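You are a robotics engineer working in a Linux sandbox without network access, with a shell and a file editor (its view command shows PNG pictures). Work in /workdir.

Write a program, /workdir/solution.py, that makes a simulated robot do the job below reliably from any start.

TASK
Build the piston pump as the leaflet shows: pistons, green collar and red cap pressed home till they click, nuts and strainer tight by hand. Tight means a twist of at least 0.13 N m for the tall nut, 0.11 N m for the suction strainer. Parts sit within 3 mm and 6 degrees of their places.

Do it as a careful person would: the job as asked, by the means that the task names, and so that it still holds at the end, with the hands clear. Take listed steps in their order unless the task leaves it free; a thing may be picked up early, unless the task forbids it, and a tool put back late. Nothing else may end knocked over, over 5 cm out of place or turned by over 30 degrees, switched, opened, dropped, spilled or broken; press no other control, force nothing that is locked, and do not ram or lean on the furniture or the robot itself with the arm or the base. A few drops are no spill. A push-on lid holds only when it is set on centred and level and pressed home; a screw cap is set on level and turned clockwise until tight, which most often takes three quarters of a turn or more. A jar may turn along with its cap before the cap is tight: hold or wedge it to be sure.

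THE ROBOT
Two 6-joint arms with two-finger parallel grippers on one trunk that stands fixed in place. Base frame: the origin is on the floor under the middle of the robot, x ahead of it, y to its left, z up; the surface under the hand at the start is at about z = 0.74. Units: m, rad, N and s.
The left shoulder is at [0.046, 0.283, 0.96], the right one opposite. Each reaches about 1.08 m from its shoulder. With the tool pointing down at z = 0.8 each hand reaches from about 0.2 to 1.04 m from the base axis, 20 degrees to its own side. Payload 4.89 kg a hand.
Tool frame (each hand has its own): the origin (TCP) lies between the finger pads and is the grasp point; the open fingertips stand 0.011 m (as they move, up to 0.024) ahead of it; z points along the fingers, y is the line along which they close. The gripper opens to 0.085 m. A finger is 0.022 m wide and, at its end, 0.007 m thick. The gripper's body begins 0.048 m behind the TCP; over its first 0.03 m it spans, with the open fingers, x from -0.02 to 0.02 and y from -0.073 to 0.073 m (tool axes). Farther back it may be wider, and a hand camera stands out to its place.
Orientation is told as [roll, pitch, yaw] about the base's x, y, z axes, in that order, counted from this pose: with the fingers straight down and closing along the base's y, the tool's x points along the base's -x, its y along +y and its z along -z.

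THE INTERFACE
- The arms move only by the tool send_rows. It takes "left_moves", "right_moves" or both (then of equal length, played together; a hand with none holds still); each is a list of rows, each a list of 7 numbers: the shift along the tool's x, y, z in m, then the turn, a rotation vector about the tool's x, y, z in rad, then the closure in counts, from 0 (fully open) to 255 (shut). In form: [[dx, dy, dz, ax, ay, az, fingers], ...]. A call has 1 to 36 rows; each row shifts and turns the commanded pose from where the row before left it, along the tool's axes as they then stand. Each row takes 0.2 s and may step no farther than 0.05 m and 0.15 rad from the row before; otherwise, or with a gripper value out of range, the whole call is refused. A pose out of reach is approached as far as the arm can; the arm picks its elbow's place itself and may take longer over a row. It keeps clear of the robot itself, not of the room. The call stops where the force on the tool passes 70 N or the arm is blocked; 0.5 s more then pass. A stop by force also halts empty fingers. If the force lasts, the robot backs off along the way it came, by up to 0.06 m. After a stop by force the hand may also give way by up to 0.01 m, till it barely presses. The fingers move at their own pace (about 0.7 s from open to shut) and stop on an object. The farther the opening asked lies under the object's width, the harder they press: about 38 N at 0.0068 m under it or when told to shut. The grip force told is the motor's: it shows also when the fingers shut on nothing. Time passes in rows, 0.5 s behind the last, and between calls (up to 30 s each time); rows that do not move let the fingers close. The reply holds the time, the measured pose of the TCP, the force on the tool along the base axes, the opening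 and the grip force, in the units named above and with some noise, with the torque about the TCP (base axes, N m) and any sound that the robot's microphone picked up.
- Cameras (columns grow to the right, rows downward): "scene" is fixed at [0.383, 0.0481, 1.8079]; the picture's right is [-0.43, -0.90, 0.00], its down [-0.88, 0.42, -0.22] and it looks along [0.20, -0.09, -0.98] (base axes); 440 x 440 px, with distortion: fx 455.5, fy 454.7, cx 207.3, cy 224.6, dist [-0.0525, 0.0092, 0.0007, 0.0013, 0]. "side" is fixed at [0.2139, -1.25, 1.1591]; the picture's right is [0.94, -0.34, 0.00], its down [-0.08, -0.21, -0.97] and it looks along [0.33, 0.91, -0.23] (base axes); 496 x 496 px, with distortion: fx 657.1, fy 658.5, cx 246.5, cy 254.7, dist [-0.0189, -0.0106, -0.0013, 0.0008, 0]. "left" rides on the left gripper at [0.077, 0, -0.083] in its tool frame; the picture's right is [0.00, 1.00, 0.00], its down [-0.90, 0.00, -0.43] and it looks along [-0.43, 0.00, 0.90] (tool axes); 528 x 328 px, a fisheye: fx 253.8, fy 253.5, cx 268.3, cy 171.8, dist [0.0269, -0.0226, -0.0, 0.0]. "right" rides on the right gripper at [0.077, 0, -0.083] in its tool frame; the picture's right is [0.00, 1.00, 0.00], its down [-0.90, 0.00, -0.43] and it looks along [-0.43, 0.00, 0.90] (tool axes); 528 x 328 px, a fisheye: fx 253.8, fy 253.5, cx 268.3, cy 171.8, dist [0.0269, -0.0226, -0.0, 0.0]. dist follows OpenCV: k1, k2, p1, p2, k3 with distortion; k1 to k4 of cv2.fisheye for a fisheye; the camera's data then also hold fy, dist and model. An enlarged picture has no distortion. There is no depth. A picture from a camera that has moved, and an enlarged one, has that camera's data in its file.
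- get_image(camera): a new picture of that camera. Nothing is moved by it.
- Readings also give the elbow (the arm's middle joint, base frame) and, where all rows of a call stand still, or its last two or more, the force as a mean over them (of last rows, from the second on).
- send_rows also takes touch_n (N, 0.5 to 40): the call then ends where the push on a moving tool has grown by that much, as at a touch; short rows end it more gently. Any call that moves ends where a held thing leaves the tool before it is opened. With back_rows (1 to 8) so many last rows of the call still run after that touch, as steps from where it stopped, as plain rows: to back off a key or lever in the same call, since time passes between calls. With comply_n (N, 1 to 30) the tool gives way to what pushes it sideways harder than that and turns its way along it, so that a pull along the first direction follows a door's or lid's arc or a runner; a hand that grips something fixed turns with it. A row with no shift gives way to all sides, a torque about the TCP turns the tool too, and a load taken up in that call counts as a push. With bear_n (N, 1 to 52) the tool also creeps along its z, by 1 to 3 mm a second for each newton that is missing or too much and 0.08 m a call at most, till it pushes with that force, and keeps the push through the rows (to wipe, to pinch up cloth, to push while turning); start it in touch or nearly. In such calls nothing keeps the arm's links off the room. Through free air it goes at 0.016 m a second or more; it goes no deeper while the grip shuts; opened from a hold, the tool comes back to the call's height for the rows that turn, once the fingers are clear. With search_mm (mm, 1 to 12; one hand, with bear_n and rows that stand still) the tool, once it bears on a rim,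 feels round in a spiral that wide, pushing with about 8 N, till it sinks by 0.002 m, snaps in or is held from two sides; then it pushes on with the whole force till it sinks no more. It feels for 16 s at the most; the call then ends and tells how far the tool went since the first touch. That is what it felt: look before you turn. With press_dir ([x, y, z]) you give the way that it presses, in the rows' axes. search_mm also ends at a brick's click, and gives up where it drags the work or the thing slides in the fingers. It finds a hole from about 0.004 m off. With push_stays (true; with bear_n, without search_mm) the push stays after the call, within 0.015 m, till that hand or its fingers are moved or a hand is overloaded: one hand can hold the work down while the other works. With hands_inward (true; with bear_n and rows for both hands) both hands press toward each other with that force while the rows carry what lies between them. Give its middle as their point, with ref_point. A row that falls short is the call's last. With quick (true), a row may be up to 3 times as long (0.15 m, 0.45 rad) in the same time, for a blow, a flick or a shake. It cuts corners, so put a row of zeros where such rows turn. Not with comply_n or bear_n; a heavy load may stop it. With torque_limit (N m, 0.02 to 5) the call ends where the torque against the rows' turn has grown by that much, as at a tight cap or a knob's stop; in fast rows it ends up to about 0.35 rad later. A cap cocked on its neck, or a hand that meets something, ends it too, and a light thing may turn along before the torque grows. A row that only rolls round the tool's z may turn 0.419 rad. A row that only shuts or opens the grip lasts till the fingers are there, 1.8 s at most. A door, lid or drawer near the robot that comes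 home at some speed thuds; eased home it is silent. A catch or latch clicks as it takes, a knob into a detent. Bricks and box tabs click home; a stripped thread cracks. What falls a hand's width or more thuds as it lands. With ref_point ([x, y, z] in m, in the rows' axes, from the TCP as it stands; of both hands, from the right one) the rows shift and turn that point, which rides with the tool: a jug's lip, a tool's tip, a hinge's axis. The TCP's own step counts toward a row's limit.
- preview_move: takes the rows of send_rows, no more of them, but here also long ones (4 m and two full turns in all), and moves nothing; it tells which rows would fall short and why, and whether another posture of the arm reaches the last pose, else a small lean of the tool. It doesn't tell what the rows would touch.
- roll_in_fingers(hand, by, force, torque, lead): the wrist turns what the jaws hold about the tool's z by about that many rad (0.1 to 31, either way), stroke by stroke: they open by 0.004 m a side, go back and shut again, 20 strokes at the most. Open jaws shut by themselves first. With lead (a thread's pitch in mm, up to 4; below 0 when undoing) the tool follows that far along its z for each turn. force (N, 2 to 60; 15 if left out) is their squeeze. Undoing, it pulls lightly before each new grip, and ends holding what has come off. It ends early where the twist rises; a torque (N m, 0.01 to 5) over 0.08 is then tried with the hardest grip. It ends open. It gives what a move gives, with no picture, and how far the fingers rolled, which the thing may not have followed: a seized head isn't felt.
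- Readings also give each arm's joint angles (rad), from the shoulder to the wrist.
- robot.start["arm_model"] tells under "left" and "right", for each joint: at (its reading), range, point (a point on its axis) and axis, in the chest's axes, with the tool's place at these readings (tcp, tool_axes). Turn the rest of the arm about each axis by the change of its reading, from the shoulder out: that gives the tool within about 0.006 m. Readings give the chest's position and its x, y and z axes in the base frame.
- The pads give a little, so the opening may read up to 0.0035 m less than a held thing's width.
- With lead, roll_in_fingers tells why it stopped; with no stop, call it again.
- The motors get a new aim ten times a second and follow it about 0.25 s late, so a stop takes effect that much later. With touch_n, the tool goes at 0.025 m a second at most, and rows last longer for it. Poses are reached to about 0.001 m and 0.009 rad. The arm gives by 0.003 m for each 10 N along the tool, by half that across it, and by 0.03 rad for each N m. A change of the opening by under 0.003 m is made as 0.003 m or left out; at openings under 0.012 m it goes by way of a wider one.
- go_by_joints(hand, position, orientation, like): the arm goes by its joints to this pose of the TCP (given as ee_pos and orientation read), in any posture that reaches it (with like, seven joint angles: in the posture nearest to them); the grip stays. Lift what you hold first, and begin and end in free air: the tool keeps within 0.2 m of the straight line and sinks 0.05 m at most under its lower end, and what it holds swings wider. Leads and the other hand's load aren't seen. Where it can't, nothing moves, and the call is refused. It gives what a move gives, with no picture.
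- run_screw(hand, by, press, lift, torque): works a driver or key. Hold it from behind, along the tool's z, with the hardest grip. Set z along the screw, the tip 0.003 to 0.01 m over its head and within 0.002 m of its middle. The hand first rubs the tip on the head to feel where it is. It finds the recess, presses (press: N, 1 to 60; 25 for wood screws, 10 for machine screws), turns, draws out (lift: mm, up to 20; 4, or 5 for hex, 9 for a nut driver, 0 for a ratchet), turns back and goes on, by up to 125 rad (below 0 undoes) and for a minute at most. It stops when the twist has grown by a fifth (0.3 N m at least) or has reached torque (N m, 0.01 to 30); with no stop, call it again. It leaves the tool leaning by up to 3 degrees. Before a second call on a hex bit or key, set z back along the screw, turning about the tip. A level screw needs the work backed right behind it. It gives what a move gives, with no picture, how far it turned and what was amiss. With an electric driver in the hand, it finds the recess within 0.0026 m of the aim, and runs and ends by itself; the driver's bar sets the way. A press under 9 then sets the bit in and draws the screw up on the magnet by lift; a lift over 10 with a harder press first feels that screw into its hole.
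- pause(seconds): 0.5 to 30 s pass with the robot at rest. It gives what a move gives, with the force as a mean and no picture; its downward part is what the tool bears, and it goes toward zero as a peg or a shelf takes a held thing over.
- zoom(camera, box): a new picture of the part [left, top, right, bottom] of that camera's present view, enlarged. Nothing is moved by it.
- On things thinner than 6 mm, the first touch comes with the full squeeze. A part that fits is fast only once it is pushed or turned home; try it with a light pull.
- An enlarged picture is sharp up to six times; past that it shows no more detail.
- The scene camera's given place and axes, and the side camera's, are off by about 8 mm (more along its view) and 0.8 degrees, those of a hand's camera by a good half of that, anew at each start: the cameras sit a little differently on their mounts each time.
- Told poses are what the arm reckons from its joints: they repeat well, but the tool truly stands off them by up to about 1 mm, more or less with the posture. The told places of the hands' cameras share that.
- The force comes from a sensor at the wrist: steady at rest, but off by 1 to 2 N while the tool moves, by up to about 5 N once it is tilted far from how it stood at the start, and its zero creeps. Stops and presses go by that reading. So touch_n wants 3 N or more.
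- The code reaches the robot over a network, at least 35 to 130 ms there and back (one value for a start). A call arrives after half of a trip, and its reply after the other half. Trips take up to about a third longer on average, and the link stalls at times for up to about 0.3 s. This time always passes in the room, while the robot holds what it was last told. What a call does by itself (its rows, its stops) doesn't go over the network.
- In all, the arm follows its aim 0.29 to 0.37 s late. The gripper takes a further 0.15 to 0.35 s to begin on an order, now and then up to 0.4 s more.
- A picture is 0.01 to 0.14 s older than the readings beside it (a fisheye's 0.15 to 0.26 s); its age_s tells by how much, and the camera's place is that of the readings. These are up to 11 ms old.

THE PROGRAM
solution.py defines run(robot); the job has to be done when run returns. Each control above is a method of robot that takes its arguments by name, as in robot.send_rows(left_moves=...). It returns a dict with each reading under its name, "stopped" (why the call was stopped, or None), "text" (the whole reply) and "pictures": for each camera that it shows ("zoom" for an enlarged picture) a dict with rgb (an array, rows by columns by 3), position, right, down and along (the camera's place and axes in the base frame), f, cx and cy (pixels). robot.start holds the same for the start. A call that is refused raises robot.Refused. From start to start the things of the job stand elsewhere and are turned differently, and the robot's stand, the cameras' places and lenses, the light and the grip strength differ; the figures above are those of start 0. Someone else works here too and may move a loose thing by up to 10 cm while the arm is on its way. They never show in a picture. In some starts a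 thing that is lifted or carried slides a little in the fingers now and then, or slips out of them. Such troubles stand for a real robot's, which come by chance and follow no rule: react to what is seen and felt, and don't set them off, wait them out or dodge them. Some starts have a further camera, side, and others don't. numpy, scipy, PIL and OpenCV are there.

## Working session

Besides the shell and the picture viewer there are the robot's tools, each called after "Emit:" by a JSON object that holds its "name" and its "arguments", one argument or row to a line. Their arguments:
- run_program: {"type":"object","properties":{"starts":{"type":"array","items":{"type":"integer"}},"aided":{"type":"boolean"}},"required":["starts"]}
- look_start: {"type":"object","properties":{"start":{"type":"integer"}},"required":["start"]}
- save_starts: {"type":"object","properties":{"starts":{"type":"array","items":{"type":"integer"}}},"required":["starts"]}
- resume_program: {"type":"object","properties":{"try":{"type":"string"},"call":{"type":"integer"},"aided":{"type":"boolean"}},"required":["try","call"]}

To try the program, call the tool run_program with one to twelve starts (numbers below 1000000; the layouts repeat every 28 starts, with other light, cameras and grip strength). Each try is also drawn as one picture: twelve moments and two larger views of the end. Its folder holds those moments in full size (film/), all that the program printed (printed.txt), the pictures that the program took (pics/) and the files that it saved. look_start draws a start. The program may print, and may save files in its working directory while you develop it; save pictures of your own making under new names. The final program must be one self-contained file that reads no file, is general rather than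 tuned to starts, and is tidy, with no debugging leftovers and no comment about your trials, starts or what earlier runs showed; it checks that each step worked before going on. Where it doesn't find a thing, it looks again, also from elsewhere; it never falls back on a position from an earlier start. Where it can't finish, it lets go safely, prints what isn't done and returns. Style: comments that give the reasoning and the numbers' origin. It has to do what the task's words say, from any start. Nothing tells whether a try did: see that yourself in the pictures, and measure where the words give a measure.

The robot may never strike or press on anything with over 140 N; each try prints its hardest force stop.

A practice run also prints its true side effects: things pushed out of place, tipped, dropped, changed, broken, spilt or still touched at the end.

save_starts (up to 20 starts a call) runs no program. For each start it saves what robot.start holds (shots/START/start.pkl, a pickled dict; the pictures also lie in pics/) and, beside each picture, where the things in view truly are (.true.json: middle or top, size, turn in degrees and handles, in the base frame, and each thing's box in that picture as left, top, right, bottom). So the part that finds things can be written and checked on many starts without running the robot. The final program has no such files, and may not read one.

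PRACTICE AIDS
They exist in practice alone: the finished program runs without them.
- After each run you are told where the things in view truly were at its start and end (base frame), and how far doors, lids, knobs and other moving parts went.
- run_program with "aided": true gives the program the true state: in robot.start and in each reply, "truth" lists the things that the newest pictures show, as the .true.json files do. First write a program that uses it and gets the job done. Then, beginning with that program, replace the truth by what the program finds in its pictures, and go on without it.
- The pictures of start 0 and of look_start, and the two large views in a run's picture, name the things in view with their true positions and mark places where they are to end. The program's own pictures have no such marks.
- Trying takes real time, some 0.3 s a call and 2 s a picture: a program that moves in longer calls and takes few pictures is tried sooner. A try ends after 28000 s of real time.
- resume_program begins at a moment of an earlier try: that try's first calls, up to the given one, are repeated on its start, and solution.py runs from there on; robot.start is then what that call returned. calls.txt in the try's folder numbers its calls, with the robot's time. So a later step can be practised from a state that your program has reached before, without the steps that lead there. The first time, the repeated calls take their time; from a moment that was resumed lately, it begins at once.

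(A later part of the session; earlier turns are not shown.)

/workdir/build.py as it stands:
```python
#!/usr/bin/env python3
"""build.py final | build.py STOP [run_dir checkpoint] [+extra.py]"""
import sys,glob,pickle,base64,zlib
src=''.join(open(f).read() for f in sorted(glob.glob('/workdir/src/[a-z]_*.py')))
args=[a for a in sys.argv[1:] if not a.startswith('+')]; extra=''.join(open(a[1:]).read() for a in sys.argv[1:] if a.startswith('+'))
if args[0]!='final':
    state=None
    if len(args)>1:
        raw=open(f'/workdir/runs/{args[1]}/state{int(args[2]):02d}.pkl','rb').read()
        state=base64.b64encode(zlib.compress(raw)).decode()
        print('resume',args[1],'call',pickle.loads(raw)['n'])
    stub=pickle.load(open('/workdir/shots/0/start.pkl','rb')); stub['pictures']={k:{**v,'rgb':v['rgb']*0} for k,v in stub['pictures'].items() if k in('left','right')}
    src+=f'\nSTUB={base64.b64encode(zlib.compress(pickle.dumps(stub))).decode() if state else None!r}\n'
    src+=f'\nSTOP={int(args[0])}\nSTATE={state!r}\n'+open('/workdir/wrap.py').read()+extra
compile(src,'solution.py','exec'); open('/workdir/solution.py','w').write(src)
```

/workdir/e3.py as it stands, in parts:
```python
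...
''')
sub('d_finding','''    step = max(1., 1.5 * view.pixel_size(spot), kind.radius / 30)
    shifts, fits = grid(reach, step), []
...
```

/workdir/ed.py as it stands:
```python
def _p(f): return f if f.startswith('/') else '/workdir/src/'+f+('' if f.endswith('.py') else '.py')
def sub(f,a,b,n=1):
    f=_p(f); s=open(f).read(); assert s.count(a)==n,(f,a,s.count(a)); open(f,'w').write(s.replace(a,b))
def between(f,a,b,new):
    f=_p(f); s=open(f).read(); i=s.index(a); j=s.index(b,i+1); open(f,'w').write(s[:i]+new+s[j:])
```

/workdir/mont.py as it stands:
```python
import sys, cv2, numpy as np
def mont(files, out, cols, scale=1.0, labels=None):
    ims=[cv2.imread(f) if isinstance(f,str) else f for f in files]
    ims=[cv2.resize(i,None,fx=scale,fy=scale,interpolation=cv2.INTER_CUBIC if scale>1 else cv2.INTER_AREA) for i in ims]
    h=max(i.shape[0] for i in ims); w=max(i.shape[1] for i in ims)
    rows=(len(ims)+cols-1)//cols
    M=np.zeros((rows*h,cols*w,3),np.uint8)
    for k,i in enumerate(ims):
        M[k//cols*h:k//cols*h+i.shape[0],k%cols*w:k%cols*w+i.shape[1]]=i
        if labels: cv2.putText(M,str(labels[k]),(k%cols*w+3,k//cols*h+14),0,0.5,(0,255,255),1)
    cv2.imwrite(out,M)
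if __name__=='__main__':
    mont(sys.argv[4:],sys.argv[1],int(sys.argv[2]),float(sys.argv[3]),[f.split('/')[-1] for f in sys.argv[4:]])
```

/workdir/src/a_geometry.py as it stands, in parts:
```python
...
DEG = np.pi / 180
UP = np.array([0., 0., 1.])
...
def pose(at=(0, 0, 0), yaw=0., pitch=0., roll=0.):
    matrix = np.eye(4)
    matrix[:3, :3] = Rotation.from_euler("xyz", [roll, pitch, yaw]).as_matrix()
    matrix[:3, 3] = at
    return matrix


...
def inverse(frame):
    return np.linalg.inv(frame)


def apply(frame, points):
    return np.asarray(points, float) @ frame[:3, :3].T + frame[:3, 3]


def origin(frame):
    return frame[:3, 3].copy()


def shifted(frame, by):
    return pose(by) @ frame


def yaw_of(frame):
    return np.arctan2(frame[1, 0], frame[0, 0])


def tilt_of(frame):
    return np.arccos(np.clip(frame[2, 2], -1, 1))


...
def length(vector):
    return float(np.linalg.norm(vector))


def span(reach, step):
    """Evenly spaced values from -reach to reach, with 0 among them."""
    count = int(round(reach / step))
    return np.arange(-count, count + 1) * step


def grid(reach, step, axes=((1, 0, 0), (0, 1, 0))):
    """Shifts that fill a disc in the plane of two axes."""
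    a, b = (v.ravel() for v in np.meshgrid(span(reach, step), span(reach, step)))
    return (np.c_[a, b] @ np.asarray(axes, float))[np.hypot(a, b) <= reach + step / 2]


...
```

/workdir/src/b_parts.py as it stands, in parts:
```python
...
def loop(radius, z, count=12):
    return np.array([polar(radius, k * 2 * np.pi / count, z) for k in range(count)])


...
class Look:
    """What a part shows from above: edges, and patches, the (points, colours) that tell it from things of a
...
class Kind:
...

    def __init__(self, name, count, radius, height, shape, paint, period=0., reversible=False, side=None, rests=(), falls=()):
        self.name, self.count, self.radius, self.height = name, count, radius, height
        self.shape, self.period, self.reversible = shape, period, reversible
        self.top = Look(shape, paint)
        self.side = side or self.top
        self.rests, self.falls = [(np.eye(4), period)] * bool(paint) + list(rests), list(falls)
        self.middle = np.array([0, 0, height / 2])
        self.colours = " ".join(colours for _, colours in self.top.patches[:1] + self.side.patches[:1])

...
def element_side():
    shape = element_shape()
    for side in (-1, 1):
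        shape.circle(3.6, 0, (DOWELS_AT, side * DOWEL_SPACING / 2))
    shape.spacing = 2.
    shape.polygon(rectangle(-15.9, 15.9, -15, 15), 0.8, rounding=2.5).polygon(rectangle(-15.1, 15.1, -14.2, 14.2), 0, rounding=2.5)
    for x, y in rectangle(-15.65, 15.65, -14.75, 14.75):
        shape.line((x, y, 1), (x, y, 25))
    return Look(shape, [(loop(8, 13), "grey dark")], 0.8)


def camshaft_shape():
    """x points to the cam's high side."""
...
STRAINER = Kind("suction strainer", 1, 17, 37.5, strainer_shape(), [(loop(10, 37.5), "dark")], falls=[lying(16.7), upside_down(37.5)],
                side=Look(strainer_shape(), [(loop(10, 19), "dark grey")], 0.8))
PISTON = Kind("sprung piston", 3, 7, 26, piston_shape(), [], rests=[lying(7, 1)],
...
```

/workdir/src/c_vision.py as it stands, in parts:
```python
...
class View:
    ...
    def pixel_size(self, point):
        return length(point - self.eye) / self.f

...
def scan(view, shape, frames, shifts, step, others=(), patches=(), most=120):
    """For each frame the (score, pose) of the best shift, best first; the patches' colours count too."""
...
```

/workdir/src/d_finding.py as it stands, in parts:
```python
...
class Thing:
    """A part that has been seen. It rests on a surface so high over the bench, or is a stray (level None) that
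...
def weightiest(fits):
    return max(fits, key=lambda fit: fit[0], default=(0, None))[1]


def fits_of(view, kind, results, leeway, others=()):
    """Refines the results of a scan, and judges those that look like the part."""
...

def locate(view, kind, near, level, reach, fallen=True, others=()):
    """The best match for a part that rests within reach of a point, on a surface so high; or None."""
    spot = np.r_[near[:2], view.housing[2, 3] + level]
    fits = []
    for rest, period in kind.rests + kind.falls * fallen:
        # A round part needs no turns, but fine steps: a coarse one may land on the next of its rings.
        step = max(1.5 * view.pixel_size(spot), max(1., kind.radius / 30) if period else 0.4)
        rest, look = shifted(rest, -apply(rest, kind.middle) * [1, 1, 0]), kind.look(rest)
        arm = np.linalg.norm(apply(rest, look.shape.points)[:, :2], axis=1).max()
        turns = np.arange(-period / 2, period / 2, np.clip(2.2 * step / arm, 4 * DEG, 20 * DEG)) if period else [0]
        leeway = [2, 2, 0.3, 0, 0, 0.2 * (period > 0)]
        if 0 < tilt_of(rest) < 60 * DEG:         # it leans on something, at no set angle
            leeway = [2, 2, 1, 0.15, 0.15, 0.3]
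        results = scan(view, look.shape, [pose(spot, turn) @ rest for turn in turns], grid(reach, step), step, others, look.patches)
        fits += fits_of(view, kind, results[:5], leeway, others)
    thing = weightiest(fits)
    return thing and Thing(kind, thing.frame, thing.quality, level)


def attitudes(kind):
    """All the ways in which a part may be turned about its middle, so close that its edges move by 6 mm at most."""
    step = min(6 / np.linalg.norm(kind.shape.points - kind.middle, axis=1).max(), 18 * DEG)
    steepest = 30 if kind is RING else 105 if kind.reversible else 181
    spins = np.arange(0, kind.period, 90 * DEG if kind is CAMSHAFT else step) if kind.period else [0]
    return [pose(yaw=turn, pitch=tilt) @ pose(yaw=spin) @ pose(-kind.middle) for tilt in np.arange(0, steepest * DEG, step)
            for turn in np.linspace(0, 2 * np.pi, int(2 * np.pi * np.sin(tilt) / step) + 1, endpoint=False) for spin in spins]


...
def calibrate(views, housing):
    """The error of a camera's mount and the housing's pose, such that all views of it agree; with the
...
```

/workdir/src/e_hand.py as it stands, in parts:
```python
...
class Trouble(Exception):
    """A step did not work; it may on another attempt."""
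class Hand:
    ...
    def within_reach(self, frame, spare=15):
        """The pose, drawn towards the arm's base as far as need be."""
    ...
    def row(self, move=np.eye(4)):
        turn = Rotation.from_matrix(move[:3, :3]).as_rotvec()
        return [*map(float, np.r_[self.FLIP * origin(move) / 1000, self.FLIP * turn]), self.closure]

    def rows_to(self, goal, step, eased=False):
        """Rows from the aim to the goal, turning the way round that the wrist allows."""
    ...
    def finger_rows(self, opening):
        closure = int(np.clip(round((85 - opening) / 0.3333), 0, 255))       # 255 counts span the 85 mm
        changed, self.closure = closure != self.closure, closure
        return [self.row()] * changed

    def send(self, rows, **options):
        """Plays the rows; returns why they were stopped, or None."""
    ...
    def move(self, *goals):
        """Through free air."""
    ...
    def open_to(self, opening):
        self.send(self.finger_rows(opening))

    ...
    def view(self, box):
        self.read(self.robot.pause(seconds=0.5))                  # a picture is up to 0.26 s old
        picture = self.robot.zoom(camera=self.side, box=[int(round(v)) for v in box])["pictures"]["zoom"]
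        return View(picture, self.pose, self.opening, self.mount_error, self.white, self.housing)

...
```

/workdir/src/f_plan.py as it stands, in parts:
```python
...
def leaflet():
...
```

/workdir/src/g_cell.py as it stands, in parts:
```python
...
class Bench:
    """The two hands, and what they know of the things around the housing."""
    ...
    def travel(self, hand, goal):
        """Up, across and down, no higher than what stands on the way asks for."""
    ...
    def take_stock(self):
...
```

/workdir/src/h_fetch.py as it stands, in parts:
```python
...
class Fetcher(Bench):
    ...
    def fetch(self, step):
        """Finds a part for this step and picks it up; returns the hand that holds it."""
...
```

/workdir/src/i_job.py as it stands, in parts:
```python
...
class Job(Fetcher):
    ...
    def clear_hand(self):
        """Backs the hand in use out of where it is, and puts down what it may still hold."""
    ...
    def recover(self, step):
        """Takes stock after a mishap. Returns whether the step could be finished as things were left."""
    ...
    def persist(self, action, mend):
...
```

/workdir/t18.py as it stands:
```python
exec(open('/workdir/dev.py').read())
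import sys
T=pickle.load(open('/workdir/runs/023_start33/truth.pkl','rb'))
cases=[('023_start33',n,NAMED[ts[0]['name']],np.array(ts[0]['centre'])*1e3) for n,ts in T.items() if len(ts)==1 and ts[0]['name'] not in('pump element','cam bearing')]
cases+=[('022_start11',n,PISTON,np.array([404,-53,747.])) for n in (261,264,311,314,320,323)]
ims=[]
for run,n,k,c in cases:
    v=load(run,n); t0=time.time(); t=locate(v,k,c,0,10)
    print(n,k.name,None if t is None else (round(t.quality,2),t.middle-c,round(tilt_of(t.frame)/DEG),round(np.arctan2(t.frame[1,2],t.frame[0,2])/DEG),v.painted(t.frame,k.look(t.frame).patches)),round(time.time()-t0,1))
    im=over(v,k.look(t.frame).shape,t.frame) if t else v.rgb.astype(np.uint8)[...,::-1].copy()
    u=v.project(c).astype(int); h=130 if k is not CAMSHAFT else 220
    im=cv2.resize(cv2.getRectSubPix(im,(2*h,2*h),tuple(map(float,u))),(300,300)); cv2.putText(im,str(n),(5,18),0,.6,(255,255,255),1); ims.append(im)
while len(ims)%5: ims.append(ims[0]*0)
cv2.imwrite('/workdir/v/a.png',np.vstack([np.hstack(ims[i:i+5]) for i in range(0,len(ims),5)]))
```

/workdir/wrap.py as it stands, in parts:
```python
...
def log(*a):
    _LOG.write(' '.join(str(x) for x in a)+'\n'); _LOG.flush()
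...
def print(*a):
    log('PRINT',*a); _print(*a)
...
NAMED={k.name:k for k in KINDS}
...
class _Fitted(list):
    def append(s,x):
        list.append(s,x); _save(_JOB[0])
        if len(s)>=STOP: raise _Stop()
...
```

View /workdir/v/a.png

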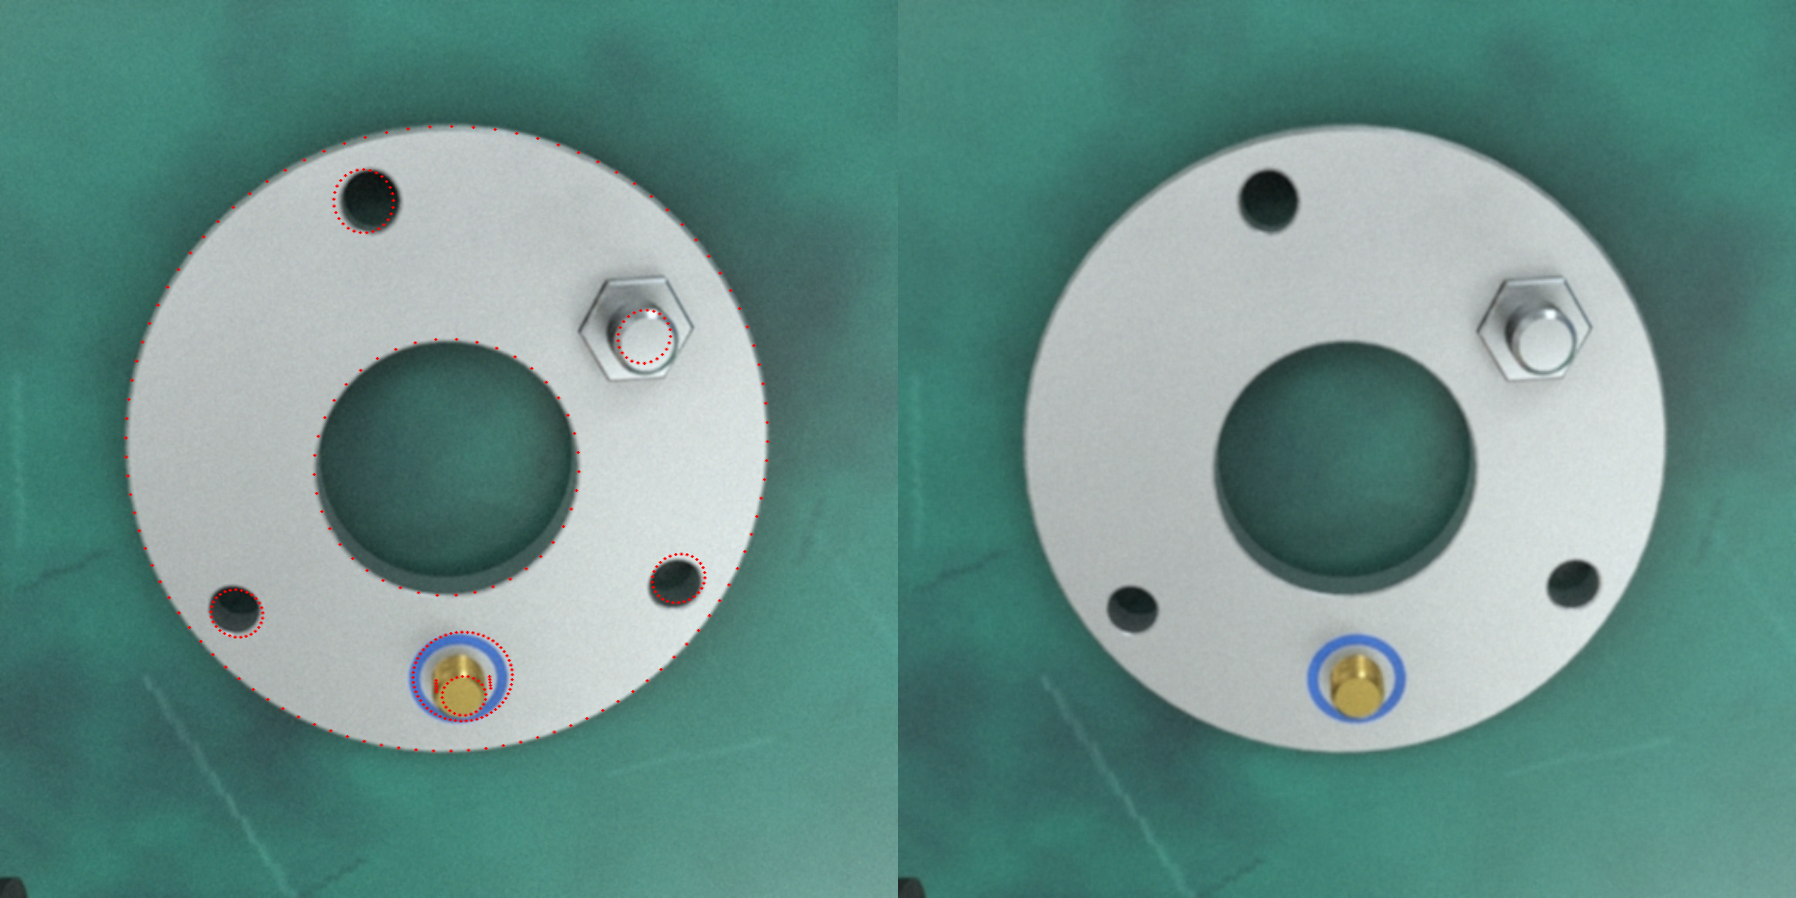

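```bash
cd /workdir && cat > e4.py <<'E'
from ed import *
between('d_finding','def locate(','def attitudes(','''def locate(view, kind, near, level, reach, fallen=True, others=()):
    """The best match for a part that rests within reach of a point, on a surface so high; or None."""
    spot = np.r_[near[:2], view.housing[2, 3] + level]
    fine = max(1.5 * view.pixel_size(spot), 0.4)
    step, fits = max(fine, 1., kind.radius / 30), []
    for rest, period in kind.rests + kind.falls * fallen:
        rest, look = shifted(rest, -apply(rest, kind.middle) * [1, 1, 0]), kind.look(rest)
        pace = np.clip(2.2 * step / np.linalg.norm(apply(rest, look.shape.points)[:, :2], axis=1).max(), 4 * DEG, 20 * DEG)
        turns = np.arange(-period / 2, period / 2, pace) if period else [0]
        results = scan(view, look.shape, [pose(spot, turn) @ rest for turn in turns], grid(reach, step), step, others, look.patches)
        # Coarse steps may leave the best on the next of its rings, or its holes beside the true ones.
        about = pose(apply(results[0][1], kind.middle))
        turned = [about @ pose(yaw=turn) @ inverse(about) @ results[0][1] for turn in span(pace / 2 * (period > 0), pace / 6)]
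        results = results[:4] + scan(view, look.shape, turned, grid(2, fine), fine, others, look.patches)[:1]
        leans = 0 < tilt_of(rest) < 60 * DEG     # on something, at no set angle
        fits += fits_of(view, kind, results, [2, 2, 1, 0.15, 0.15, 0.3] if leans else [2, 2, 0.3, 0, 0, 0.2 * (period > 0)], others)
    thing = weightiest(fits)
    return thing and Thing(kind, thing.frame, thing.quality, level)


''')
sub('b_parts','''period=0., reversible=False, side=None, rests=(), falls=()):''','''period=0., reversible=False, side=None, rests=(), falls=(), clarity=1.):''')
sub('b_parts','self.top = Look(shape, paint)','self.top = Look(shape, paint, clarity)')
sub('b_parts','''[(loop(10, 19), "dark grey")], 0.8))''','''[(loop(10, 19), "dark grey")], 0.8), clarity=0.88)''')
sub('b_parts','''"grey dark")], 0.8)


def camshaft''','''"grey dark")], 0.9)


def camshaft''')
E
python3 e4.py && OMP_NUM_THREADS=1 python3 t23.py 022_start22 024_start39 026_start49 026_start32 027_start32 2>&1 | cut -c1-170 | head -70; OMP_NUM_THREADS=1 python3 t18.py 2>&1 | tail -30 | cut -c1-170
```

```text
91
!! ('022_start22', 112) pump element q0.74 w5.9 tilt 0 d0.0 dtilt 0 rival w4.6 q0.66 tilt 180 4.1s
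   ('022_start22', 680) red cap q0.92 w4.9 tilt 0 d0.0 dtilt 0 rival w2.4 q0.57 tilt 180 0.6s
   ('022_start22', 705) suction strainer q0.89 w6.4 tilt 0 d0.0 dtilt 0 rival w1.7 q0.44 tilt 180 1.1s
   ('024_start39', 569) red cap q0.89 w4.4 tilt 0 d0.0 dtilt 0 rival w2.0 q0.56 tilt 180 0.6s
   ('024_start39', 593) suction strainer q0.86 w5.2 tilt 0 d0.0 dtilt 0 rival w0.4 q0.41 tilt 180 1.1s
   ('024_start39', 637) suction strainer q0.81 w4.9 tilt 0 d0.0 dtilt 0 rival w0.2 q0.38 tilt 180 1.1s
!! ('024_start39', 680) suction strainer q0.82 w4.9 tilt 0 d1.0 dtilt 0 rival w0.1 q0.33 tilt 180 1.1s
   ('024_start39', 683) suction strainer q0.73 w3.6 tilt 0 d0.0 dtilt 0 rival w-0.7 q0.29 tilt 180 1.2s
   ('024_start39', 724) suction strainer q0.77 w4.5 tilt 0 d0.0 dtilt 0 rival w0.0 q0.36 tilt 180 1.1s
   ('024_start39', 766) suction strainer q0.81 w4.6 tilt 0 d1.0 dtilt 0 rival w0.1 q0.37 tilt 180 1.6s
   ('024_start39', 769) suction strainer q0.74 w3.6 tilt 0 d0.0 dtilt 0 rival w-0.8 q0.29 tilt 180 1.0s
   ('024_start39', 807) suction strainer q0.81 w4.7 tilt 0 d0.0 dtilt 0 rival w0.1 q0.34 tilt 180 1.4s
!! ('026_start49', 193) pump element q0.81 w6.7 tilt 0 d0.0 dtilt 0 rival w4.9 q0.75 tilt 180 5.0s
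   ('026_start49', 721) red cap q0.91 w4.9 tilt 0 d0.0 dtilt 0 rival w2.4 q0.57 tilt 180 0.7s
   ('026_start32', 499) red cap q0.89 w4.4 tilt 0 d0.0 dtilt 0 rival w1.9 q0.55 tilt 180 0.6s
   ('027_start32', 92) red cap q0.89 w4.3 tilt 0 d0.1 dtilt 0 rival w1.9 q0.55 tilt 180 0.5s
   ('027_start32', 116) suction strainer q0.85 w5.5 tilt 0 d0.0 dtilt 0 rival w0.5 q0.40 tilt 180 0.9s
!! ('027_start32', 166) main bearing q0.94 w7.4 tilt 0 d1.1 dtilt 0 0.2s
   ('022_start22', 88) pump element q0.83 w7.7 tilt 0 d0.0 dtilt -0 rival w4.5 q0.72 tilt 180 4.1s
!! ('022_start22', 112) pump element q0.74 w5.9 tilt 0 d0.0 dtilt 0 rival w4.6 q0.66 tilt 180 4.1s
   ('022_start22', 136) pump element q0.75 w6.6 tilt 0 d0.0 dtilt -0 rival w4.5 q0.74 tilt 180 4.3s
   ('024_start39', 87) pump element q0.82 w6.3 tilt 0 d0.0 dtilt 0 rival w3.6 q0.67 tilt 180 4.3s
   ('024_start39', 112) pump element q0.82 w6.9 tilt 0 d0.0 dtilt 0 rival w4.0 q0.68 tilt 180 4.1s
   ('024_start39', 137) pump element q0.74 w5.6 tilt 0 d0.0 dtilt -0 rival w3.7 q0.63 tilt 180 4.8s
   ('024_start39', 152) pump element q0.70 w4.9 tilt 0 d0.0 dtilt -0 rival w3.1 q0.59 tilt 180 4.5s
   ('026_start49', 151) pump element q0.82 w7.2 tilt 0 d0.0 dtilt 0 rival w3.9 q0.66 tilt 180 4.3s
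277 camshaft (np.float64(0.69), array([ 1.98, -1.  ,  1.87]), 105, 1, array([1.], dtype=float32)) 1.8
280 camshaft (np.float64(0.66), array([ 1.66, -1.02,  1.86]), 105, 2, array([1.], dtype=float32)) 1.8
301 transfer tube (np.float64(0.9), array([ 1.59, -0.84, -0.5 ]), 90, -89, array([0.56], dtype=float32)) 0.6
304 transfer tube (np.float64(0.59), array([ 0.92, -0.84, -0.51]), 90, -86, array([0.66], dtype=float32)) 0.7
313 transfer tube (np.float64(1.01), array([ 1.9 , -0.59, -0.5 ]), 90, 0, array([0.83], dtype=float32)) 0.8
316 transfer tube (np.float64(0.88), array([ 1.74, -0.65, -0.5 ]), 90, 0, array([0.81], dtype=float32)) 0.5
319 sprung piston (np.float64(0.84), array([ 0.71, -0.18, -0.24]), 91, -173, array([0.91], dtype=float32)) 0.6
322 sprung piston (np.float64(0.9), array([ 0.79, -0.51, -0.23]), 91, -170, array([0.9], dtype=float32)) 0.6
325 tall nut (np.float64(0.91), array([ 1.95, -0.17, -0.01]), 0, -156, array([1.], dtype=float32)) 1.4
328 tall nut (np.float64(0.81), array([ 1.25, -0.23, -0.01]), 0, 50, array([1.], dtype=float32)) 1.3
331 sprung piston (np.float64(0.9), array([ 0.87, -0.79, -0.24]), 91, 172, array([1.], dtype=float32)) 0.5
334 sprung piston (np.float64(0.84), array([ 0.63, -0.75, -0.24]), 91, 173, array([0.84], dtype=float32)) 0.6
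337 tall nut (np.float64(0.75), array([1.65, 0.08, 0.44]), 90, 12, array([1.], dtype=float32)) 1.1
340 tall nut (np.float64(0.68), array([ 1.12, -0.02,  0.44]), 90, -170, array([1.], dtype=float32)) 1.1
261 sprung piston (np.float64(0.9), array([-1.13,  1.11, -0.11]), 91, 31, array([0.94], dtype=float32)) 0.6
264 sprung piston (np.float64(0.87), array([-1.19,  1.42, -0.11]), 91, 32, array([0.86], dtype=float32)) 0.5
311 sprung piston (np.float64(0.77), array([ 1.69, -0.73, -1.6 ]), 91, 29, array([1.], dtype=float32)) 0.6
314 sprung piston (np.float64(0.72), array([ 1.14,  0.11, -1.6 ]), 91, 32, array([0.73], dtype=float32)) 0.6
320 sprung piston (np.float64(0.77), array([ 1.46,  0.1 , -1.6 ]), 91, 33, array([0.99], dtype=float32)) 0.6
323 sprung piston (np.float64(0.75), array([ 1.34, -0.56, -1.6 ]), 91, 31, array([0.68], dtype=float32)) 0.6
```

```bash
cd /workdir && cp -r src bak/src_f && cat > x_drop.py <<'E'

def _drop(j,hand,rng,target=None):
    g=hand.load; here=origin(hand.aim); H=origin(j.housing)
    if target is None:
        top=shifted(hand.aim,UP*(H[2]+rng.uniform(115,140)-here[2])); hand.move(top)
        way=(H-here)*[1,1,0]; d=length(way); way=way/d*np.clip(d-130,0,220)
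        goal=hand.within_reach(shifted(top,way)@pose(pitch=rng.uniform(-28,28)*DEG*(tilt_of(top)<.1)))
        rows=hand.rows_to(goal,45,eased=True); hand.load=None; hand.finger_rows(g.width+14)
        for r in rows[max(len(rows)//2-1,0):]: r[6]=hand.closure
        hand.send(rows+[hand.row()]*3)
    else:
        j.travel(hand,pose(H+target,yaw_of(hand.aim),rng.uniform(-20,20)*DEG)); hand.load=None; hand.open_to(g.width+14); hand.send([hand.row()]*3)
    hand.open_to(0); hand.load=g; hand.clear=None
    log('#### DROPPED',g.kind.name,np.round(origin(hand.pose)-H)); raise Trouble('test drop')
def _build(j):
    j.calibrate(); j.take_stock(); st={}; rng=np.random.default_rng(int(j.housing[0,3]*10)+SEED)
    for s in leaflet(): st.setdefault(s.kind,s)
    known=Bench.known; hide=[]
    def kn(j,k):
        r=known(j,k)
        return [t for t in r if not t.rack and all(length(t.middle-p)>9 for p in hide)] if hide and sys._getframe(1).f_code.co_name=='fetch' else r
    Bench.known=kn
    for name in ORDER:
        kind=NAMED[name]; step=st[kind]; done=[]; hide.clear(); t0=time.time()
        def action():
            hand=j.fetch(step)
            if not done:
                done.append(1); hide.extend([t.middle for t in known(j,kind)]+[np.zeros(3)]); _drop(j,hand,rng)
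            log('#### READY',name,round(time.time()-t0),'s'); j.clear_hand()
        try: j.persist(action,lambda:j.recover(step))
        except Trouble as t: print('#### FAILED',name,t); j.clear_hand()
        except Exception: log(traceback.format_exc()); print('#### CRASH',name); j.clear_hand()
Job.build=_build
import sys
E
cat > x_p.py <<'E'

SEED=0; ORDER=['pump element','red cap','suction strainer','camshaft','tall nut','transfer tube','green collar','pump element','cam bearing','sprung piston']
E
./build.py 20 +x_drop.py +x_p.py
```

```text
(no output)
```

Emit:
{"name": "run_program", "arguments": {
  "starts": [30,37]
}}

```text
start 30: the program ran to its end; ended at 3946 s after 1931 calls; force stops 0; side effects: none; picture: runs/028_start30/film.png
truly, at the start (base frame, m): main bearing middle [0.569, 0.02, 0.746], turned 134.0 degrees; camshaft middle [0.72, -0.091, 0.772], turned 71.0 degrees; cam bearing middle [0.49, 0.149, 0.747], turned -120.0 degrees; pump element middle [0.475, 0.002, 0.753], turned 147.0 degrees; transfer tube middle [0.471, -0.556, 0.755], turned 55.0 degrees; pump element middle [0.617, 0.105, 0.753], turned -178.0 degrees; transfer tube middle [0.432, -0.153, 0.755], turned 174.0 degrees; pump element middle [0.488, 0.067, 0.753], turned 174.0 degrees; transfer tube middle [0.516, -0.406, 0.755], turned -56.0 degrees; collector ring middle [0.727, -0.55, 0.755], turned -159.0 degrees; sprung piston middle [0.685, 0.116, 0.758], turned -90.0 degrees; tall nut middle [0.568, -0.331, 0.767], turned -94.0 degrees; sprung piston middle [0.685, 0.07, 0.758], turned -90.0 degrees; tall nut middle [0.602, -0.425, 0.762], turned -82.0 degrees; sprung piston middle [0.685, 0.024, 0.758], turned -90.0 degrees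; tall nut middle [0.594, -0.386, 0.762], turned -110.0 degrees
truly, at the end (base frame, m): main bearing middle [0.567, 0.018, 0.746], turned 134.0 degrees; camshaft middle [0.746, -0.121, 0.753], turned -126.0 degrees; cam bearing middle [0.63, 0.181, 0.747], turned 153.0 degrees; pump element middle [0.48, 0.001, 0.753], turned 150.0 degrees; transfer tube middle [0.471, -0.556, 0.755], turned 55.0 degrees; pump element middle [0.571, 0.119, 0.753], turned -150.0 degrees; transfer tube middle [0.391, -0.061, 0.755], turned 175.0 degrees; pump element middle [0.488, 0.067, 0.753], turned 173.0 degrees; transfer tube middle [0.516, -0.406, 0.755], turned -56.0 degrees; collector ring middle [0.727, -0.55, 0.755], turned -159.0 degrees; sprung piston middle [0.6, -0.026, 0.747], turned 60.0 degrees; tall nut middle [0.568, -0.331, 0.767], turned -94.0 degrees; sprung piston middle [0.685, 0.07, 0.758], turned -90.0 degrees; tall nut middle [0.602, -0.425, 0.762], turned -82.0 degrees; sprung piston middle [0.685, 0.024, 0.758], turned -90.0 degrees; tall nut middle [0.48, -0.361, 0.746], turned -61.0 degrees
Attempt 1: test drop.
solution.py:1141: RuntimeWarning: invalid value encountered in arcsin
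  level = pose(apply(thing.frame, origin(pinch)), np.arctan2(-x, y), roll=np.arcsin(z))
Attempt 1: test drop.
Attempt 1: test drop.
Attempt 1: test drop.
Attempt 2: no camshaft was found.
Attempt 3: no camshaft was found.
Attempt 4: no camshaft was found.
Attempt 5: no camshaft was found.
Attempt 6: no camshaft was found.
Attempt 7: no camshaft was found.
#### FAILED camshaft no camshaft was found
Attempt 1: test drop.
Attempt 1: test drop.
Attempt 1: test drop.
Attempt 1: test drop.
Attempt 1: test drop.
Attempt 1: test drop.
Not done: main bearing, pump element, pump element, pump element, sprung piston, sprung piston, sprung piston, camshaft, cam bearing, green collar, transfer tube, transfer tube, transfer tube, collector ring, tall nut, tall nut, tall nut, red cap, suction strainer.
fitted 0 calls 1931 real 4452

start 37: the program ran to its end; ended at 5145 s after 1994 calls; force stops 0; side effects: radial strainer on the floor; radial cap on the floor; picture: runs/028_start37/film.png
truly, at the start (base frame, m): main bearing middle [0.517, -0.143, 0.746], turned -169.0 degrees; camshaft middle [0.53, -0.244, 0.772], turned 39.0 degrees; cam bearing middle [0.5, 0.267, 0.747], turned 173.0 degrees; pump element middle [0.536, 0.085, 0.753], turned 166.0 degrees; transfer tube middle [0.879, -0.107, 0.755], turned 58.0 degrees; pump element middle [0.558, 0.135, 0.753], turned 171.0 degrees; transfer tube middle [0.828, 0.002, 0.755], turned -110.0 degrees; pump element middle [0.701, 0.241, 0.753], turned -154.0 degrees; transfer tube middle [0.839, -0.08, 0.755], turned 101.0 degrees; collector ring middle [0.82, -0.487, 0.755], turned 108.0 degrees; sprung piston middle [0.785, 0.216, 0.758], turned -90.0 degrees; tall nut middle [0.653, -0.232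, 0.77], turned -90.0 degrees; sprung piston middle [0.785, 0.17, 0.758], turned -90.0 degrees; tall nut middle [0.695, -0.317, 0.762], turned -92.0 degrees; sprung piston middle [0.785, 0.124, 0.758], turned -90.0 degrees; tall nut middle [0.739, -0.284, 0.762], turned -91.0 degrees
truly, at the end (base frame, m): main bearing middle [0.517, -0.143, 0.746], turned -169.0 degrees; camshaft middle [0.556, -0.222, 0.753], turned 39.0 degrees; cam bearing middle [0.6, 0.119, 0.747], turned -168.0 degrees; pump element middle [0.541, 0.059, 0.753], turned -179.0 degrees; transfer tube middle [0.879, -0.107, 0.755], turned 58.0 degrees; pump element middle [0.51, 0.182, 0.753], turned 120.0 degrees; transfer tube middle [0.828, 0.002, 0.755], turned -110.0 degrees; pump element middle [0.701, 0.241, 0.753], turned -154.0 degrees; transfer tube middle [0.81, -0.178, 0.755], turned 74.0 degrees; collector ring middle [0.82, -0.487, 0.755], turned 108.0 degrees; sprung piston middle [0.718, 0.154, 0.747], turned 116.0 degrees; tall nut middle [0.653, -0.232, 0.77], turned -90.0 degrees; sprung piston middle [0.785, 0.17, 0.758], turned -90.0 degrees; tall nut middle [0.721, -0.418, 0.746], turned -120.0 degrees; sprung piston middle [0.785, 0.124, 0.758], turned -90.0 degrees; tall nut middle [0.739, -0.284, 0.762], turned -91.0 degrees
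Attempt 1: test drop.
solution.py:1141: RuntimeWarning: invalid value encountered in arcsin
  level = pose(apply(thing.frame, origin(pinch)), np.arctan2(-x, y), roll=np.arcsin(z))
Attempt 1: test drop.
Attempt 1: test drop.
Attempt 2: the suction strainer is not in the fingers as it should be.
Attempt 3: the suction strainer is no longer where it was.
Attempt 4: the suction strainer is no longer where it was.
Attempt 5: the suction strainer is no longer where it was.
Attempt 6: the suction strainer is no longer where it was.
Attempt 7: the suction strainer is no longer where it was.
#### FAILED suction strainer the suction strainer is no longer where it was
Attempt 1: test drop.
Attempt 2: no camshaft was found.
Attempt 3: no camshaft was found.
Attempt 4: no camshaft was found.
Attempt 5: no camshaft was found.
Attempt 6: no camshaft was found.
Attempt 7: no camshaft was found.
#### FAILED camshaft no camshaft was found
Attempt 1: test drop.
Attempt 2: the tall nut is no longer where it was.
Attempt 1: test drop.
Attempt 2: the right arm did not get where it was sent: out of reach.
Attempt 1: test drop.
Attempt 1: test drop.
Attempt 1: test drop.
Attempt 1: test drop.
Not done: main bearing, pump element, pump element, pump element, sprung piston, sprung piston, sprung piston, camshaft, cam bearing, green collar, transfer tube, transfer tube, transfer tube, collector ring, tall nut, tall nut, tall nut, red cap, suction strainer.
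fitted 0 calls 1994 real 7734
```

```bash
cd /workdir; for r in 028_start30 028_start37; do echo == $r; grep -E "####|PRINT|<plan>|fit@|STRAY" runs/$r/log.txt | cut -c1-150 | awk '{k=substr($0,1,12)} {print}' | head -150 > /tmp/$r.txt; wc -l /tmp/$r.txt; done; head -90 /tmp/028_start30.txt
```

```text
== 028_start30
150 /tmp/028_start30.txt
== 028_start37
150 /tmp/028_start37.txt
   <plan> ('pump element', 'right', array([ 1.3,  0. , -0. ]), None)
   fit@81 pump element q 0.85 in housing [ 32.7 270.3   0.    1.3   0.    0. ] tilt 0
   <plan> ('pump element', 'right', array([1.51, 0.  , 0.  ]), None)
#### DROPPED pump element [ 17. 128. 138.]
PRINT Attempt 1: test drop.
   <plan> ('pump element', 'right', array([143.45, -28.  ,   0.  ]), array([-13.61, 285.85,   2.52, 119.64,   0.  ,  -0.  ]))
   fit@101 pump element q 0.78 in housing [ 11.9 238.   15.9   0.   90.   37.5] tilt 90
   <plan> ('pump element', 'right', array([142.76, -28.  ,  -0.  ]), array([-13.61, 285.85,   2.52, 119.64,   0.  ,   0.  ]))
   <plan> ('pump element', 'right', array([120.,   0.,   0.]), None)
   fit@118 pump element q 0.86 in housing [-13.5 285.2   0.  119.9   0.   -0. ] tilt 0
   <plan> ('pump element', 'right', array([120.11,   0.  ,  -0.  ]), None)
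#### READY pump element 114 s
   <plan> ('red cap', 'right', array([-15.,  -0.,  -0.]), None)
   fit@137 red cap q 0.89 in housing [-167.3 -284.9    0.    -0.2   -0.    -0. ] tilt 0
   <plan> ('red cap', 'right', array([-15.,  -0.,  -0.]), None)
#### DROPPED red cap [ -66. -112.  125.]
PRINT Attempt 1: test drop.
   <plan> ('red cap', 'right', array([ 90.71, -28.  ,  -0.  ]), array([-197.4 , -313.  ,    2.52,  179.64,    0.  ,    0.  ]))
   fit@155 red cap q 0.55 in housing [-125.5 -179.    10.     0.    90.   -92. ] tilt 90
   fit@158 red cap q 0.68 in housing [-125.5 -180.1   10.     0.    90.   -91.6] tilt 90
   <plan> ('red cap', 'right', array([-88.15, -28.  ,  -0.  ]), array([-197.4 , -313.  ,    2.52,  179.64,   -0.  ,    0.  ]))
   <plan> ('red cap', 'right', array([-30.,   0.,  -0.]), None)
   fit@175 red cap q 0.90 in housing [-190.6 -318.     0.    -0.2   -0.    -0. ] tilt 0
   <plan> ('red cap', 'right', array([-30.,  -0.,   0.]), None)
#### READY red cap 103 s
   <plan> ('suction strainer', 'right', array([ 0.,  0., -0.]), None)
   fit@194 suction strainer q 0.85 in housing [-141.7 -118.6   -0.    -0.2    0.    -0. ] tilt 0
   <plan> ('suction strainer', 'right', array([-0.,  0., -0.]), None)
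#### DROPPED suction strainer [-100.  -83.  130.]
PRINT Attempt 1: test drop.
   <plan> ('suction strainer', 'right', array([0., 0., 0.]), None)
   fit@212 suction strainer q 0.86 in housing [-121.8 -104.3   -0.    -0.2    0.    -0. ] tilt 0
   <plan> ('suction strainer', 'right', array([-0.,  0., -0.]), None)
#### READY suction strainer 49 s
   <plan> ('camshaft', 'right', array([27.74,  0.  ,  0.  ]), None)
   fit@229 camshaft q 0.85 in housing [135.   71.    0.   67.8  -0.    0. ] tilt 0
   <plan> ('camshaft', 'right', array([38.,  0.,  0.]), None)
#### DROPPED camshaft [114.  62. 136.]
PRINT Attempt 1: test drop.
   <plan> ('camshaft', None, None, None)
   fit@248 camshaft q 0.29 in housing [ 135.    44.3   23.    13.6   75.3 -180. ] tilt 105
   fit@251 camshaft q 0.27 in housing [133.3  45.6  23.   15.6  75.3 180. ] tilt 105
   <plan> ('camshaft', 'right', array([ 8.27, 25.  ,  0.  ]), array([ 181.64,  166.9 ,   20.02,    0.  ,   90.  , -119.64]))
   fit@257 camshaft q 0.32 in housing [  72.2   35.9   23.  -176.2   75.3 -180. ] tilt 105
   fit@260 camshaft q 0.32 in housing [134.4  44.9  23.   12.2  75.3 180. ] tilt 105
   fit@266 camshaft q 0.31 in housing [  72.2   35.4   23.  -175.1   75.3 -180. ] tilt 105
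   fit@269 camshaft q 0.32 in housing [  72.7   36.8   23.  -176.8   75.3 -180. ] tilt 105
   fit@272 camshaft q 0.22 in housing [224.8 -12.    0.  -86.6   0.   -0. ] tilt 0
   fit@275 camshaft q 0.15 in housing [231.6 -18.3  -0.   -7.5  -0.   -0. ] tilt 0
   <plan> ('camshaft', None, None, None)
   fit@282 camshaft q 0.31 in housing [  72.6   34.8   23.  -176.1   75.3 -180. ] tilt 105
   fit@285 camshaft q 0.40 in housing [ 134.4   45.1   23.    14.    75.3 -180. ] tilt 105
   <plan> ('camshaft', 'right', array([ 8.42, 25.  ,  0.  ]), array([ 181.64,  166.9 ,   20.02,    0.  ,   90.  , -119.64]))
   fit@292 camshaft q 0.32 in housing [  72.1   36.1   23.  -175.8   75.3 -180. ] tilt 105
   fit@295 camshaft q 0.28 in housing [  72.6   36.6   23.  -175.9   75.3 -180. ] tilt 105
   <plan> ('camshaft', None, None, None)
   fit@301 camshaft q 0.30 in housing [ 135.2   42.4   23.    10.8   75.3 -180. ] tilt 105
   fit@304 camshaft q 0.26 in housing [ 133.8   46.2   23.    15.6   75.3 -180. ] tilt 105
   <plan> ('camshaft', None, None, None)
   fit@310 camshaft q 0.31 in housing [ 135.1   46.1   23.    15.3   75.3 -180. ] tilt 105
   fit@313 camshaft q 0.28 in housing [133.3  46.1  23.   14.5  75.3 180. ] tilt 105
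   <plan> ('camshaft', None, None, None)
   fit@319 camshaft q 0.31 in housing [  72.1   36.6   23.  -177.3   75.3 -180. ] tilt 105
   fit@322 camshaft q 0.32 in housing [  72.9   36.8   23.  -177.    75.3 -180. ] tilt 105
   <plan> ('camshaft', None, None, None)
   fit@328 camshaft q 0.28 in housing [ 134.7   44.6   23.    13.5   75.3 -180. ] tilt 105
   fit@331 camshaft q 0.28 in housing [ 133.    46.2   23.    16.2   75.3 -180. ] tilt 105
   <plan> ('camshaft', None, None, None)
   fit@337 camshaft q 0.28 in housing [  72.4   36.7   23.  -177.2   75.3 -180. ] tilt 105
   fit@340 camshaft q 0.26 in housing [ 133.    46.6   23.    16.7   75.3 -180. ] tilt 105
   fit@346 camshaft q 0.31 in housing [  72.3   35.4   23.  -175.9   75.3 -180. ] tilt 105
   fit@349 camshaft q 0.35 in housing [133.9  46.   23.   14.   75.3 180. ] tilt 105
   fit@352 camshaft q 0.20 in housing [ 224.6  -12.6    0.  -122.5   -0.    -0. ] tilt 0
   fit@355 camshaft q 0.35 in housing [259.  -24.5  23.   -1.   75.3 180. ] tilt 105
   fit@359 camshaft NONE
   fit@362 camshaft NONE
   <plan> ('camshaft', None, None, None)
   fit@368 camshaft q 0.30 in housing [  72.8   34.6   23.  -175.7   75.3  180. ] tilt 105
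   fit@371 camshaft q 0.33 in housing [134.1  46.3  23.   16.1  75.3 180. ] tilt 105
   <plan> ('camshaft', None, None, None)
   fit@378 camshaft q 0.29 in housing [  72.4   36.3   23.  -176.9   75.3 -180. ] tilt 105
   fit@381 camshaft q 0.31 in housing [  72.7   36.8   23.  -177.3   75.3  180. ] tilt 105
   <plan> ('camshaft', None, None, None)
   fit@387 camshaft q 0.26 in housing [  72.1   36.8   23.  -177.1   75.3 -180. ] tilt 105
   fit@390 camshaft q 0.27 in housing [  72.4   36.8   23.  -176.5   75.3  180. ] tilt 105
   fit@396 camshaft q 0.28 in housing [  72.7   36.5   23.  -176.8   75.3 -180. ] tilt 105
   fit@399 camshaft q 0.31 in housing [133.8  46.   23.   14.1  75.3 180. ] tilt 105
   fit@402 camshaft q 0.17 in housing [225.5 -12.5  -0.  -86.5  -0.    0. ] tilt 0
   fit@405 camshaft q 0.19 in housing [231.6 -17.6   0.  -21.9   0.   -0. ] tilt 0
   <plan> ('camshaft', None, None, None)
```

```bash
cd /workdir && for r in 028_start30 028_start37; do echo == $r; grep -E "####|PRINT|STRAY" runs/$r/log.txt | cut -c1-130 | awk '/STRAY/{n++; if(n>14)next} {print}' | head -62; grep -c STRAY runs/$r/log.txt; done; grep -m12 "fit@.*camshaft" runs/028_start37/log.txt | cut -c1-110; python3 mont.py v/a.png 3 1.2 runs/028_start30/fits/0{248,251,285}.jpg
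```

```text
== 028_start30
#### DROPPED pump element [ 17. 128. 138.]
PRINT Attempt 1: test drop.
#### READY pump element 114 s
#### DROPPED red cap [ -66. -112.  125.]
PRINT Attempt 1: test drop.
#### READY red cap 103 s
#### DROPPED suction strainer [-100.  -83.  130.]
PRINT Attempt 1: test drop.
#### READY suction strainer 49 s
#### DROPPED camshaft [114.  62. 136.]
PRINT Attempt 1: test drop.
PRINT Attempt 2: no camshaft was found.
   STRAY@[577, 580, 583] camshaft 71s q 0.82 middle [99.9 36.9 17.4] tilt 78
PRINT Attempt 3: no camshaft was found.
PRINT Attempt 4: no camshaft was found.
PRINT Attempt 5: no camshaft was found.
PRINT Attempt 6: no camshaft was found.
PRINT Attempt 7: no camshaft was found.
PRINT #### FAILED camshaft no camshaft was found
#### DROPPED tall nut [   4. -130.  137.]
PRINT Attempt 1: test drop.
#### READY tall nut 49 s
#### DROPPED transfer tube [-130.   12.  128.]
PRINT Attempt 1: test drop.
#### READY transfer tube 75 s
#### DROPPED green collar [-61. 115. 137.]
PRINT Attempt 1: test drop.
   STRAY@[1612, 1615, 1618] green collar 10s q 0.81 middle [-90.7 225.5  30.3] tilt 1
#### READY green collar 100 s
#### DROPPED pump element [-71. 110. 131.]
PRINT Attempt 1: test drop.
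#### READY pump element 727 s
#### DROPPED cam bearing [-38. 124. 117.]
PRINT Attempt 1: test drop.
   STRAY@[1854, 1857, 1860] cam bearing 15s q 0.21 middle [ 1.1  1.5 19.3] tilt 1
   STRAY@[1863, 1866, 1869] cam bearing 15s q 0.71 middle [-32.5 239.3  18.4] tilt 90
#### READY cam bearing 140 s
#### DROPPED sprung piston [ 28. 127. 120.]
PRINT Attempt 1: test drop.
#### READY sprung piston 35 s
PRINT Not done: main bearing, pump element, pump element, pump element, sprung piston, sprung piston, sprung piston, camshaft, cam
4
== 028_start37
#### DROPPED pump element [-68. 111. 139.]
PRINT Attempt 1: test drop.
#### READY pump element 100 s
#### DROPPED red cap [ -68. -110.  137.]
PRINT Attempt 1: test drop.
#### READY red cap 36 s
#### DROPPED suction strainer [ -39. -124.  122.]
PRINT Attempt 1: test drop.
   STRAY@[185, 188, 191] suction strainer 28s NONE
PRINT Attempt 2: the suction strainer is not in the fingers as it should be.
   STRAY@[278, 281, 284] suction strainer 26s NONE
PRINT Attempt 3: the suction strainer is no longer where it was.
   STRAY@[338, 341, 344] suction strainer 26s NONE
   STRAY@[347, 350, 353] suction strainer 24s NONE
   STRAY@[356, 359, 362] suction strainer 27s q 0.18 middle [ 127.5 -454.5   60.4] tilt 40
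PRINT Attempt 4: the suction strainer is no longer where it was.
PRINT Attempt 5: the suction strainer is no longer where it was.
PRINT Attempt 6: the suction strainer is no longer where it was.
PRINT Attempt 7: the suction strainer is no longer where it was.
PRINT #### FAILED suction strainer the suction strainer is no longer where it was
#### DROPPED camshaft [-85. -99. 138.]
PRINT Attempt 1: test drop.
   STRAY@[520, 523, 526] camshaft 81s NONE
   STRAY@[529, 532, 535] camshaft 78s NONE
   STRAY@[611, 614, 617] camshaft 82s NONE
   STRAY@[620, 623, 626] camshaft 78s NONE
   STRAY@[629, 632, 635] camshaft 73s NONE
   STRAY@[656, 659, 662] camshaft 67s q 0.23 middle [ 121.7 -418.    -0.1] tilt 160
   STRAY@[665, 668, 671] camshaft 70s q 0.01 middle [ 303.8 -330.1   -0. ] tilt 148
PRINT Attempt 2: no camshaft was found.
   STRAY@[731, 734, 737] camshaft 73s NONE
   STRAY@[747, 750, 753] camshaft 75s q 0.13 middle [239.  236.9  80.2] tilt 147
PRINT Attempt 3: no camshaft was found.
PRINT Attempt 4: no camshaft was found.
PRINT Attempt 5: no camshaft was found.
PRINT Attempt 6: no camshaft was found.
PRINT Attempt 7: no camshaft was found.
PRINT #### FAILED camshaft no camshaft was found
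#### DROPPED tall nut [   6. -130.  119.]
PRINT Attempt 1: test drop.
PRINT Attempt 2: the tall nut is no longer where it was.
#### READY tall nut 78 s
#### DROPPED transfer tube [129. -15. 129.]
PRINT Attempt 1: test drop.
PRINT Attempt 2: the right arm did not get where it was sent: out of reach.
#### READY transfer tube 101 s
#### DROPPED green collar [ -3. 130. 120.]
PRINT Attempt 1: test drop.
#### READY green collar 50 s
#### DROPPED pump element [-91.  93. 128.]
PRINT Attempt 1: test drop.
#### READY pump element 73 s
#### DROPPED cam bearing [-78. 141. 123.]
PRINT Attempt 1: test drop.
#### READY cam bearing 37 s
#### DROPPED sprung piston [ 29. 127. 137.]
PRINT Attempt 1: test drop.
#### READY sprung piston 56 s
PRINT Not done: main bearing, pump element, pump element, pump element, sprung piston, sprung piston, sprung piston, camshaft, cam
47
   fit@488 camshaft q 0.82 in housing [-156.9 -180.1   -0.    33.6   -0.     0. ] tilt 0
   fit@568 camshaft q 0.47 in housing [ 290.   -46.1   23.    86.5   75.3 -180. ] tilt 105
   fit@575 camshaft q 0.39 in housing [255.8  68.5  23.  -99.6  75.3 180. ] tilt 105
   fit@641 camshaft NONE
   fit@644 camshaft NONE
   fit@688 camshaft q 0.40 in housing [ 258.3  -46.6   23.   163.5   75.3 -180. ] tilt 105
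   fit@694 camshaft q 0.45 in housing [ 289.8  -46.    23.    85.6   75.3 -180. ] tilt 105
   fit@719 camshaft NONE
   fit@722 camshaft NONE
   fit@775 camshaft q 0.42 in housing [ 290.2  -45.7   23.    85.9   75.3 -180. ] tilt 105
   fit@778 camshaft NONE
   fit@781 camshaft NONE
```

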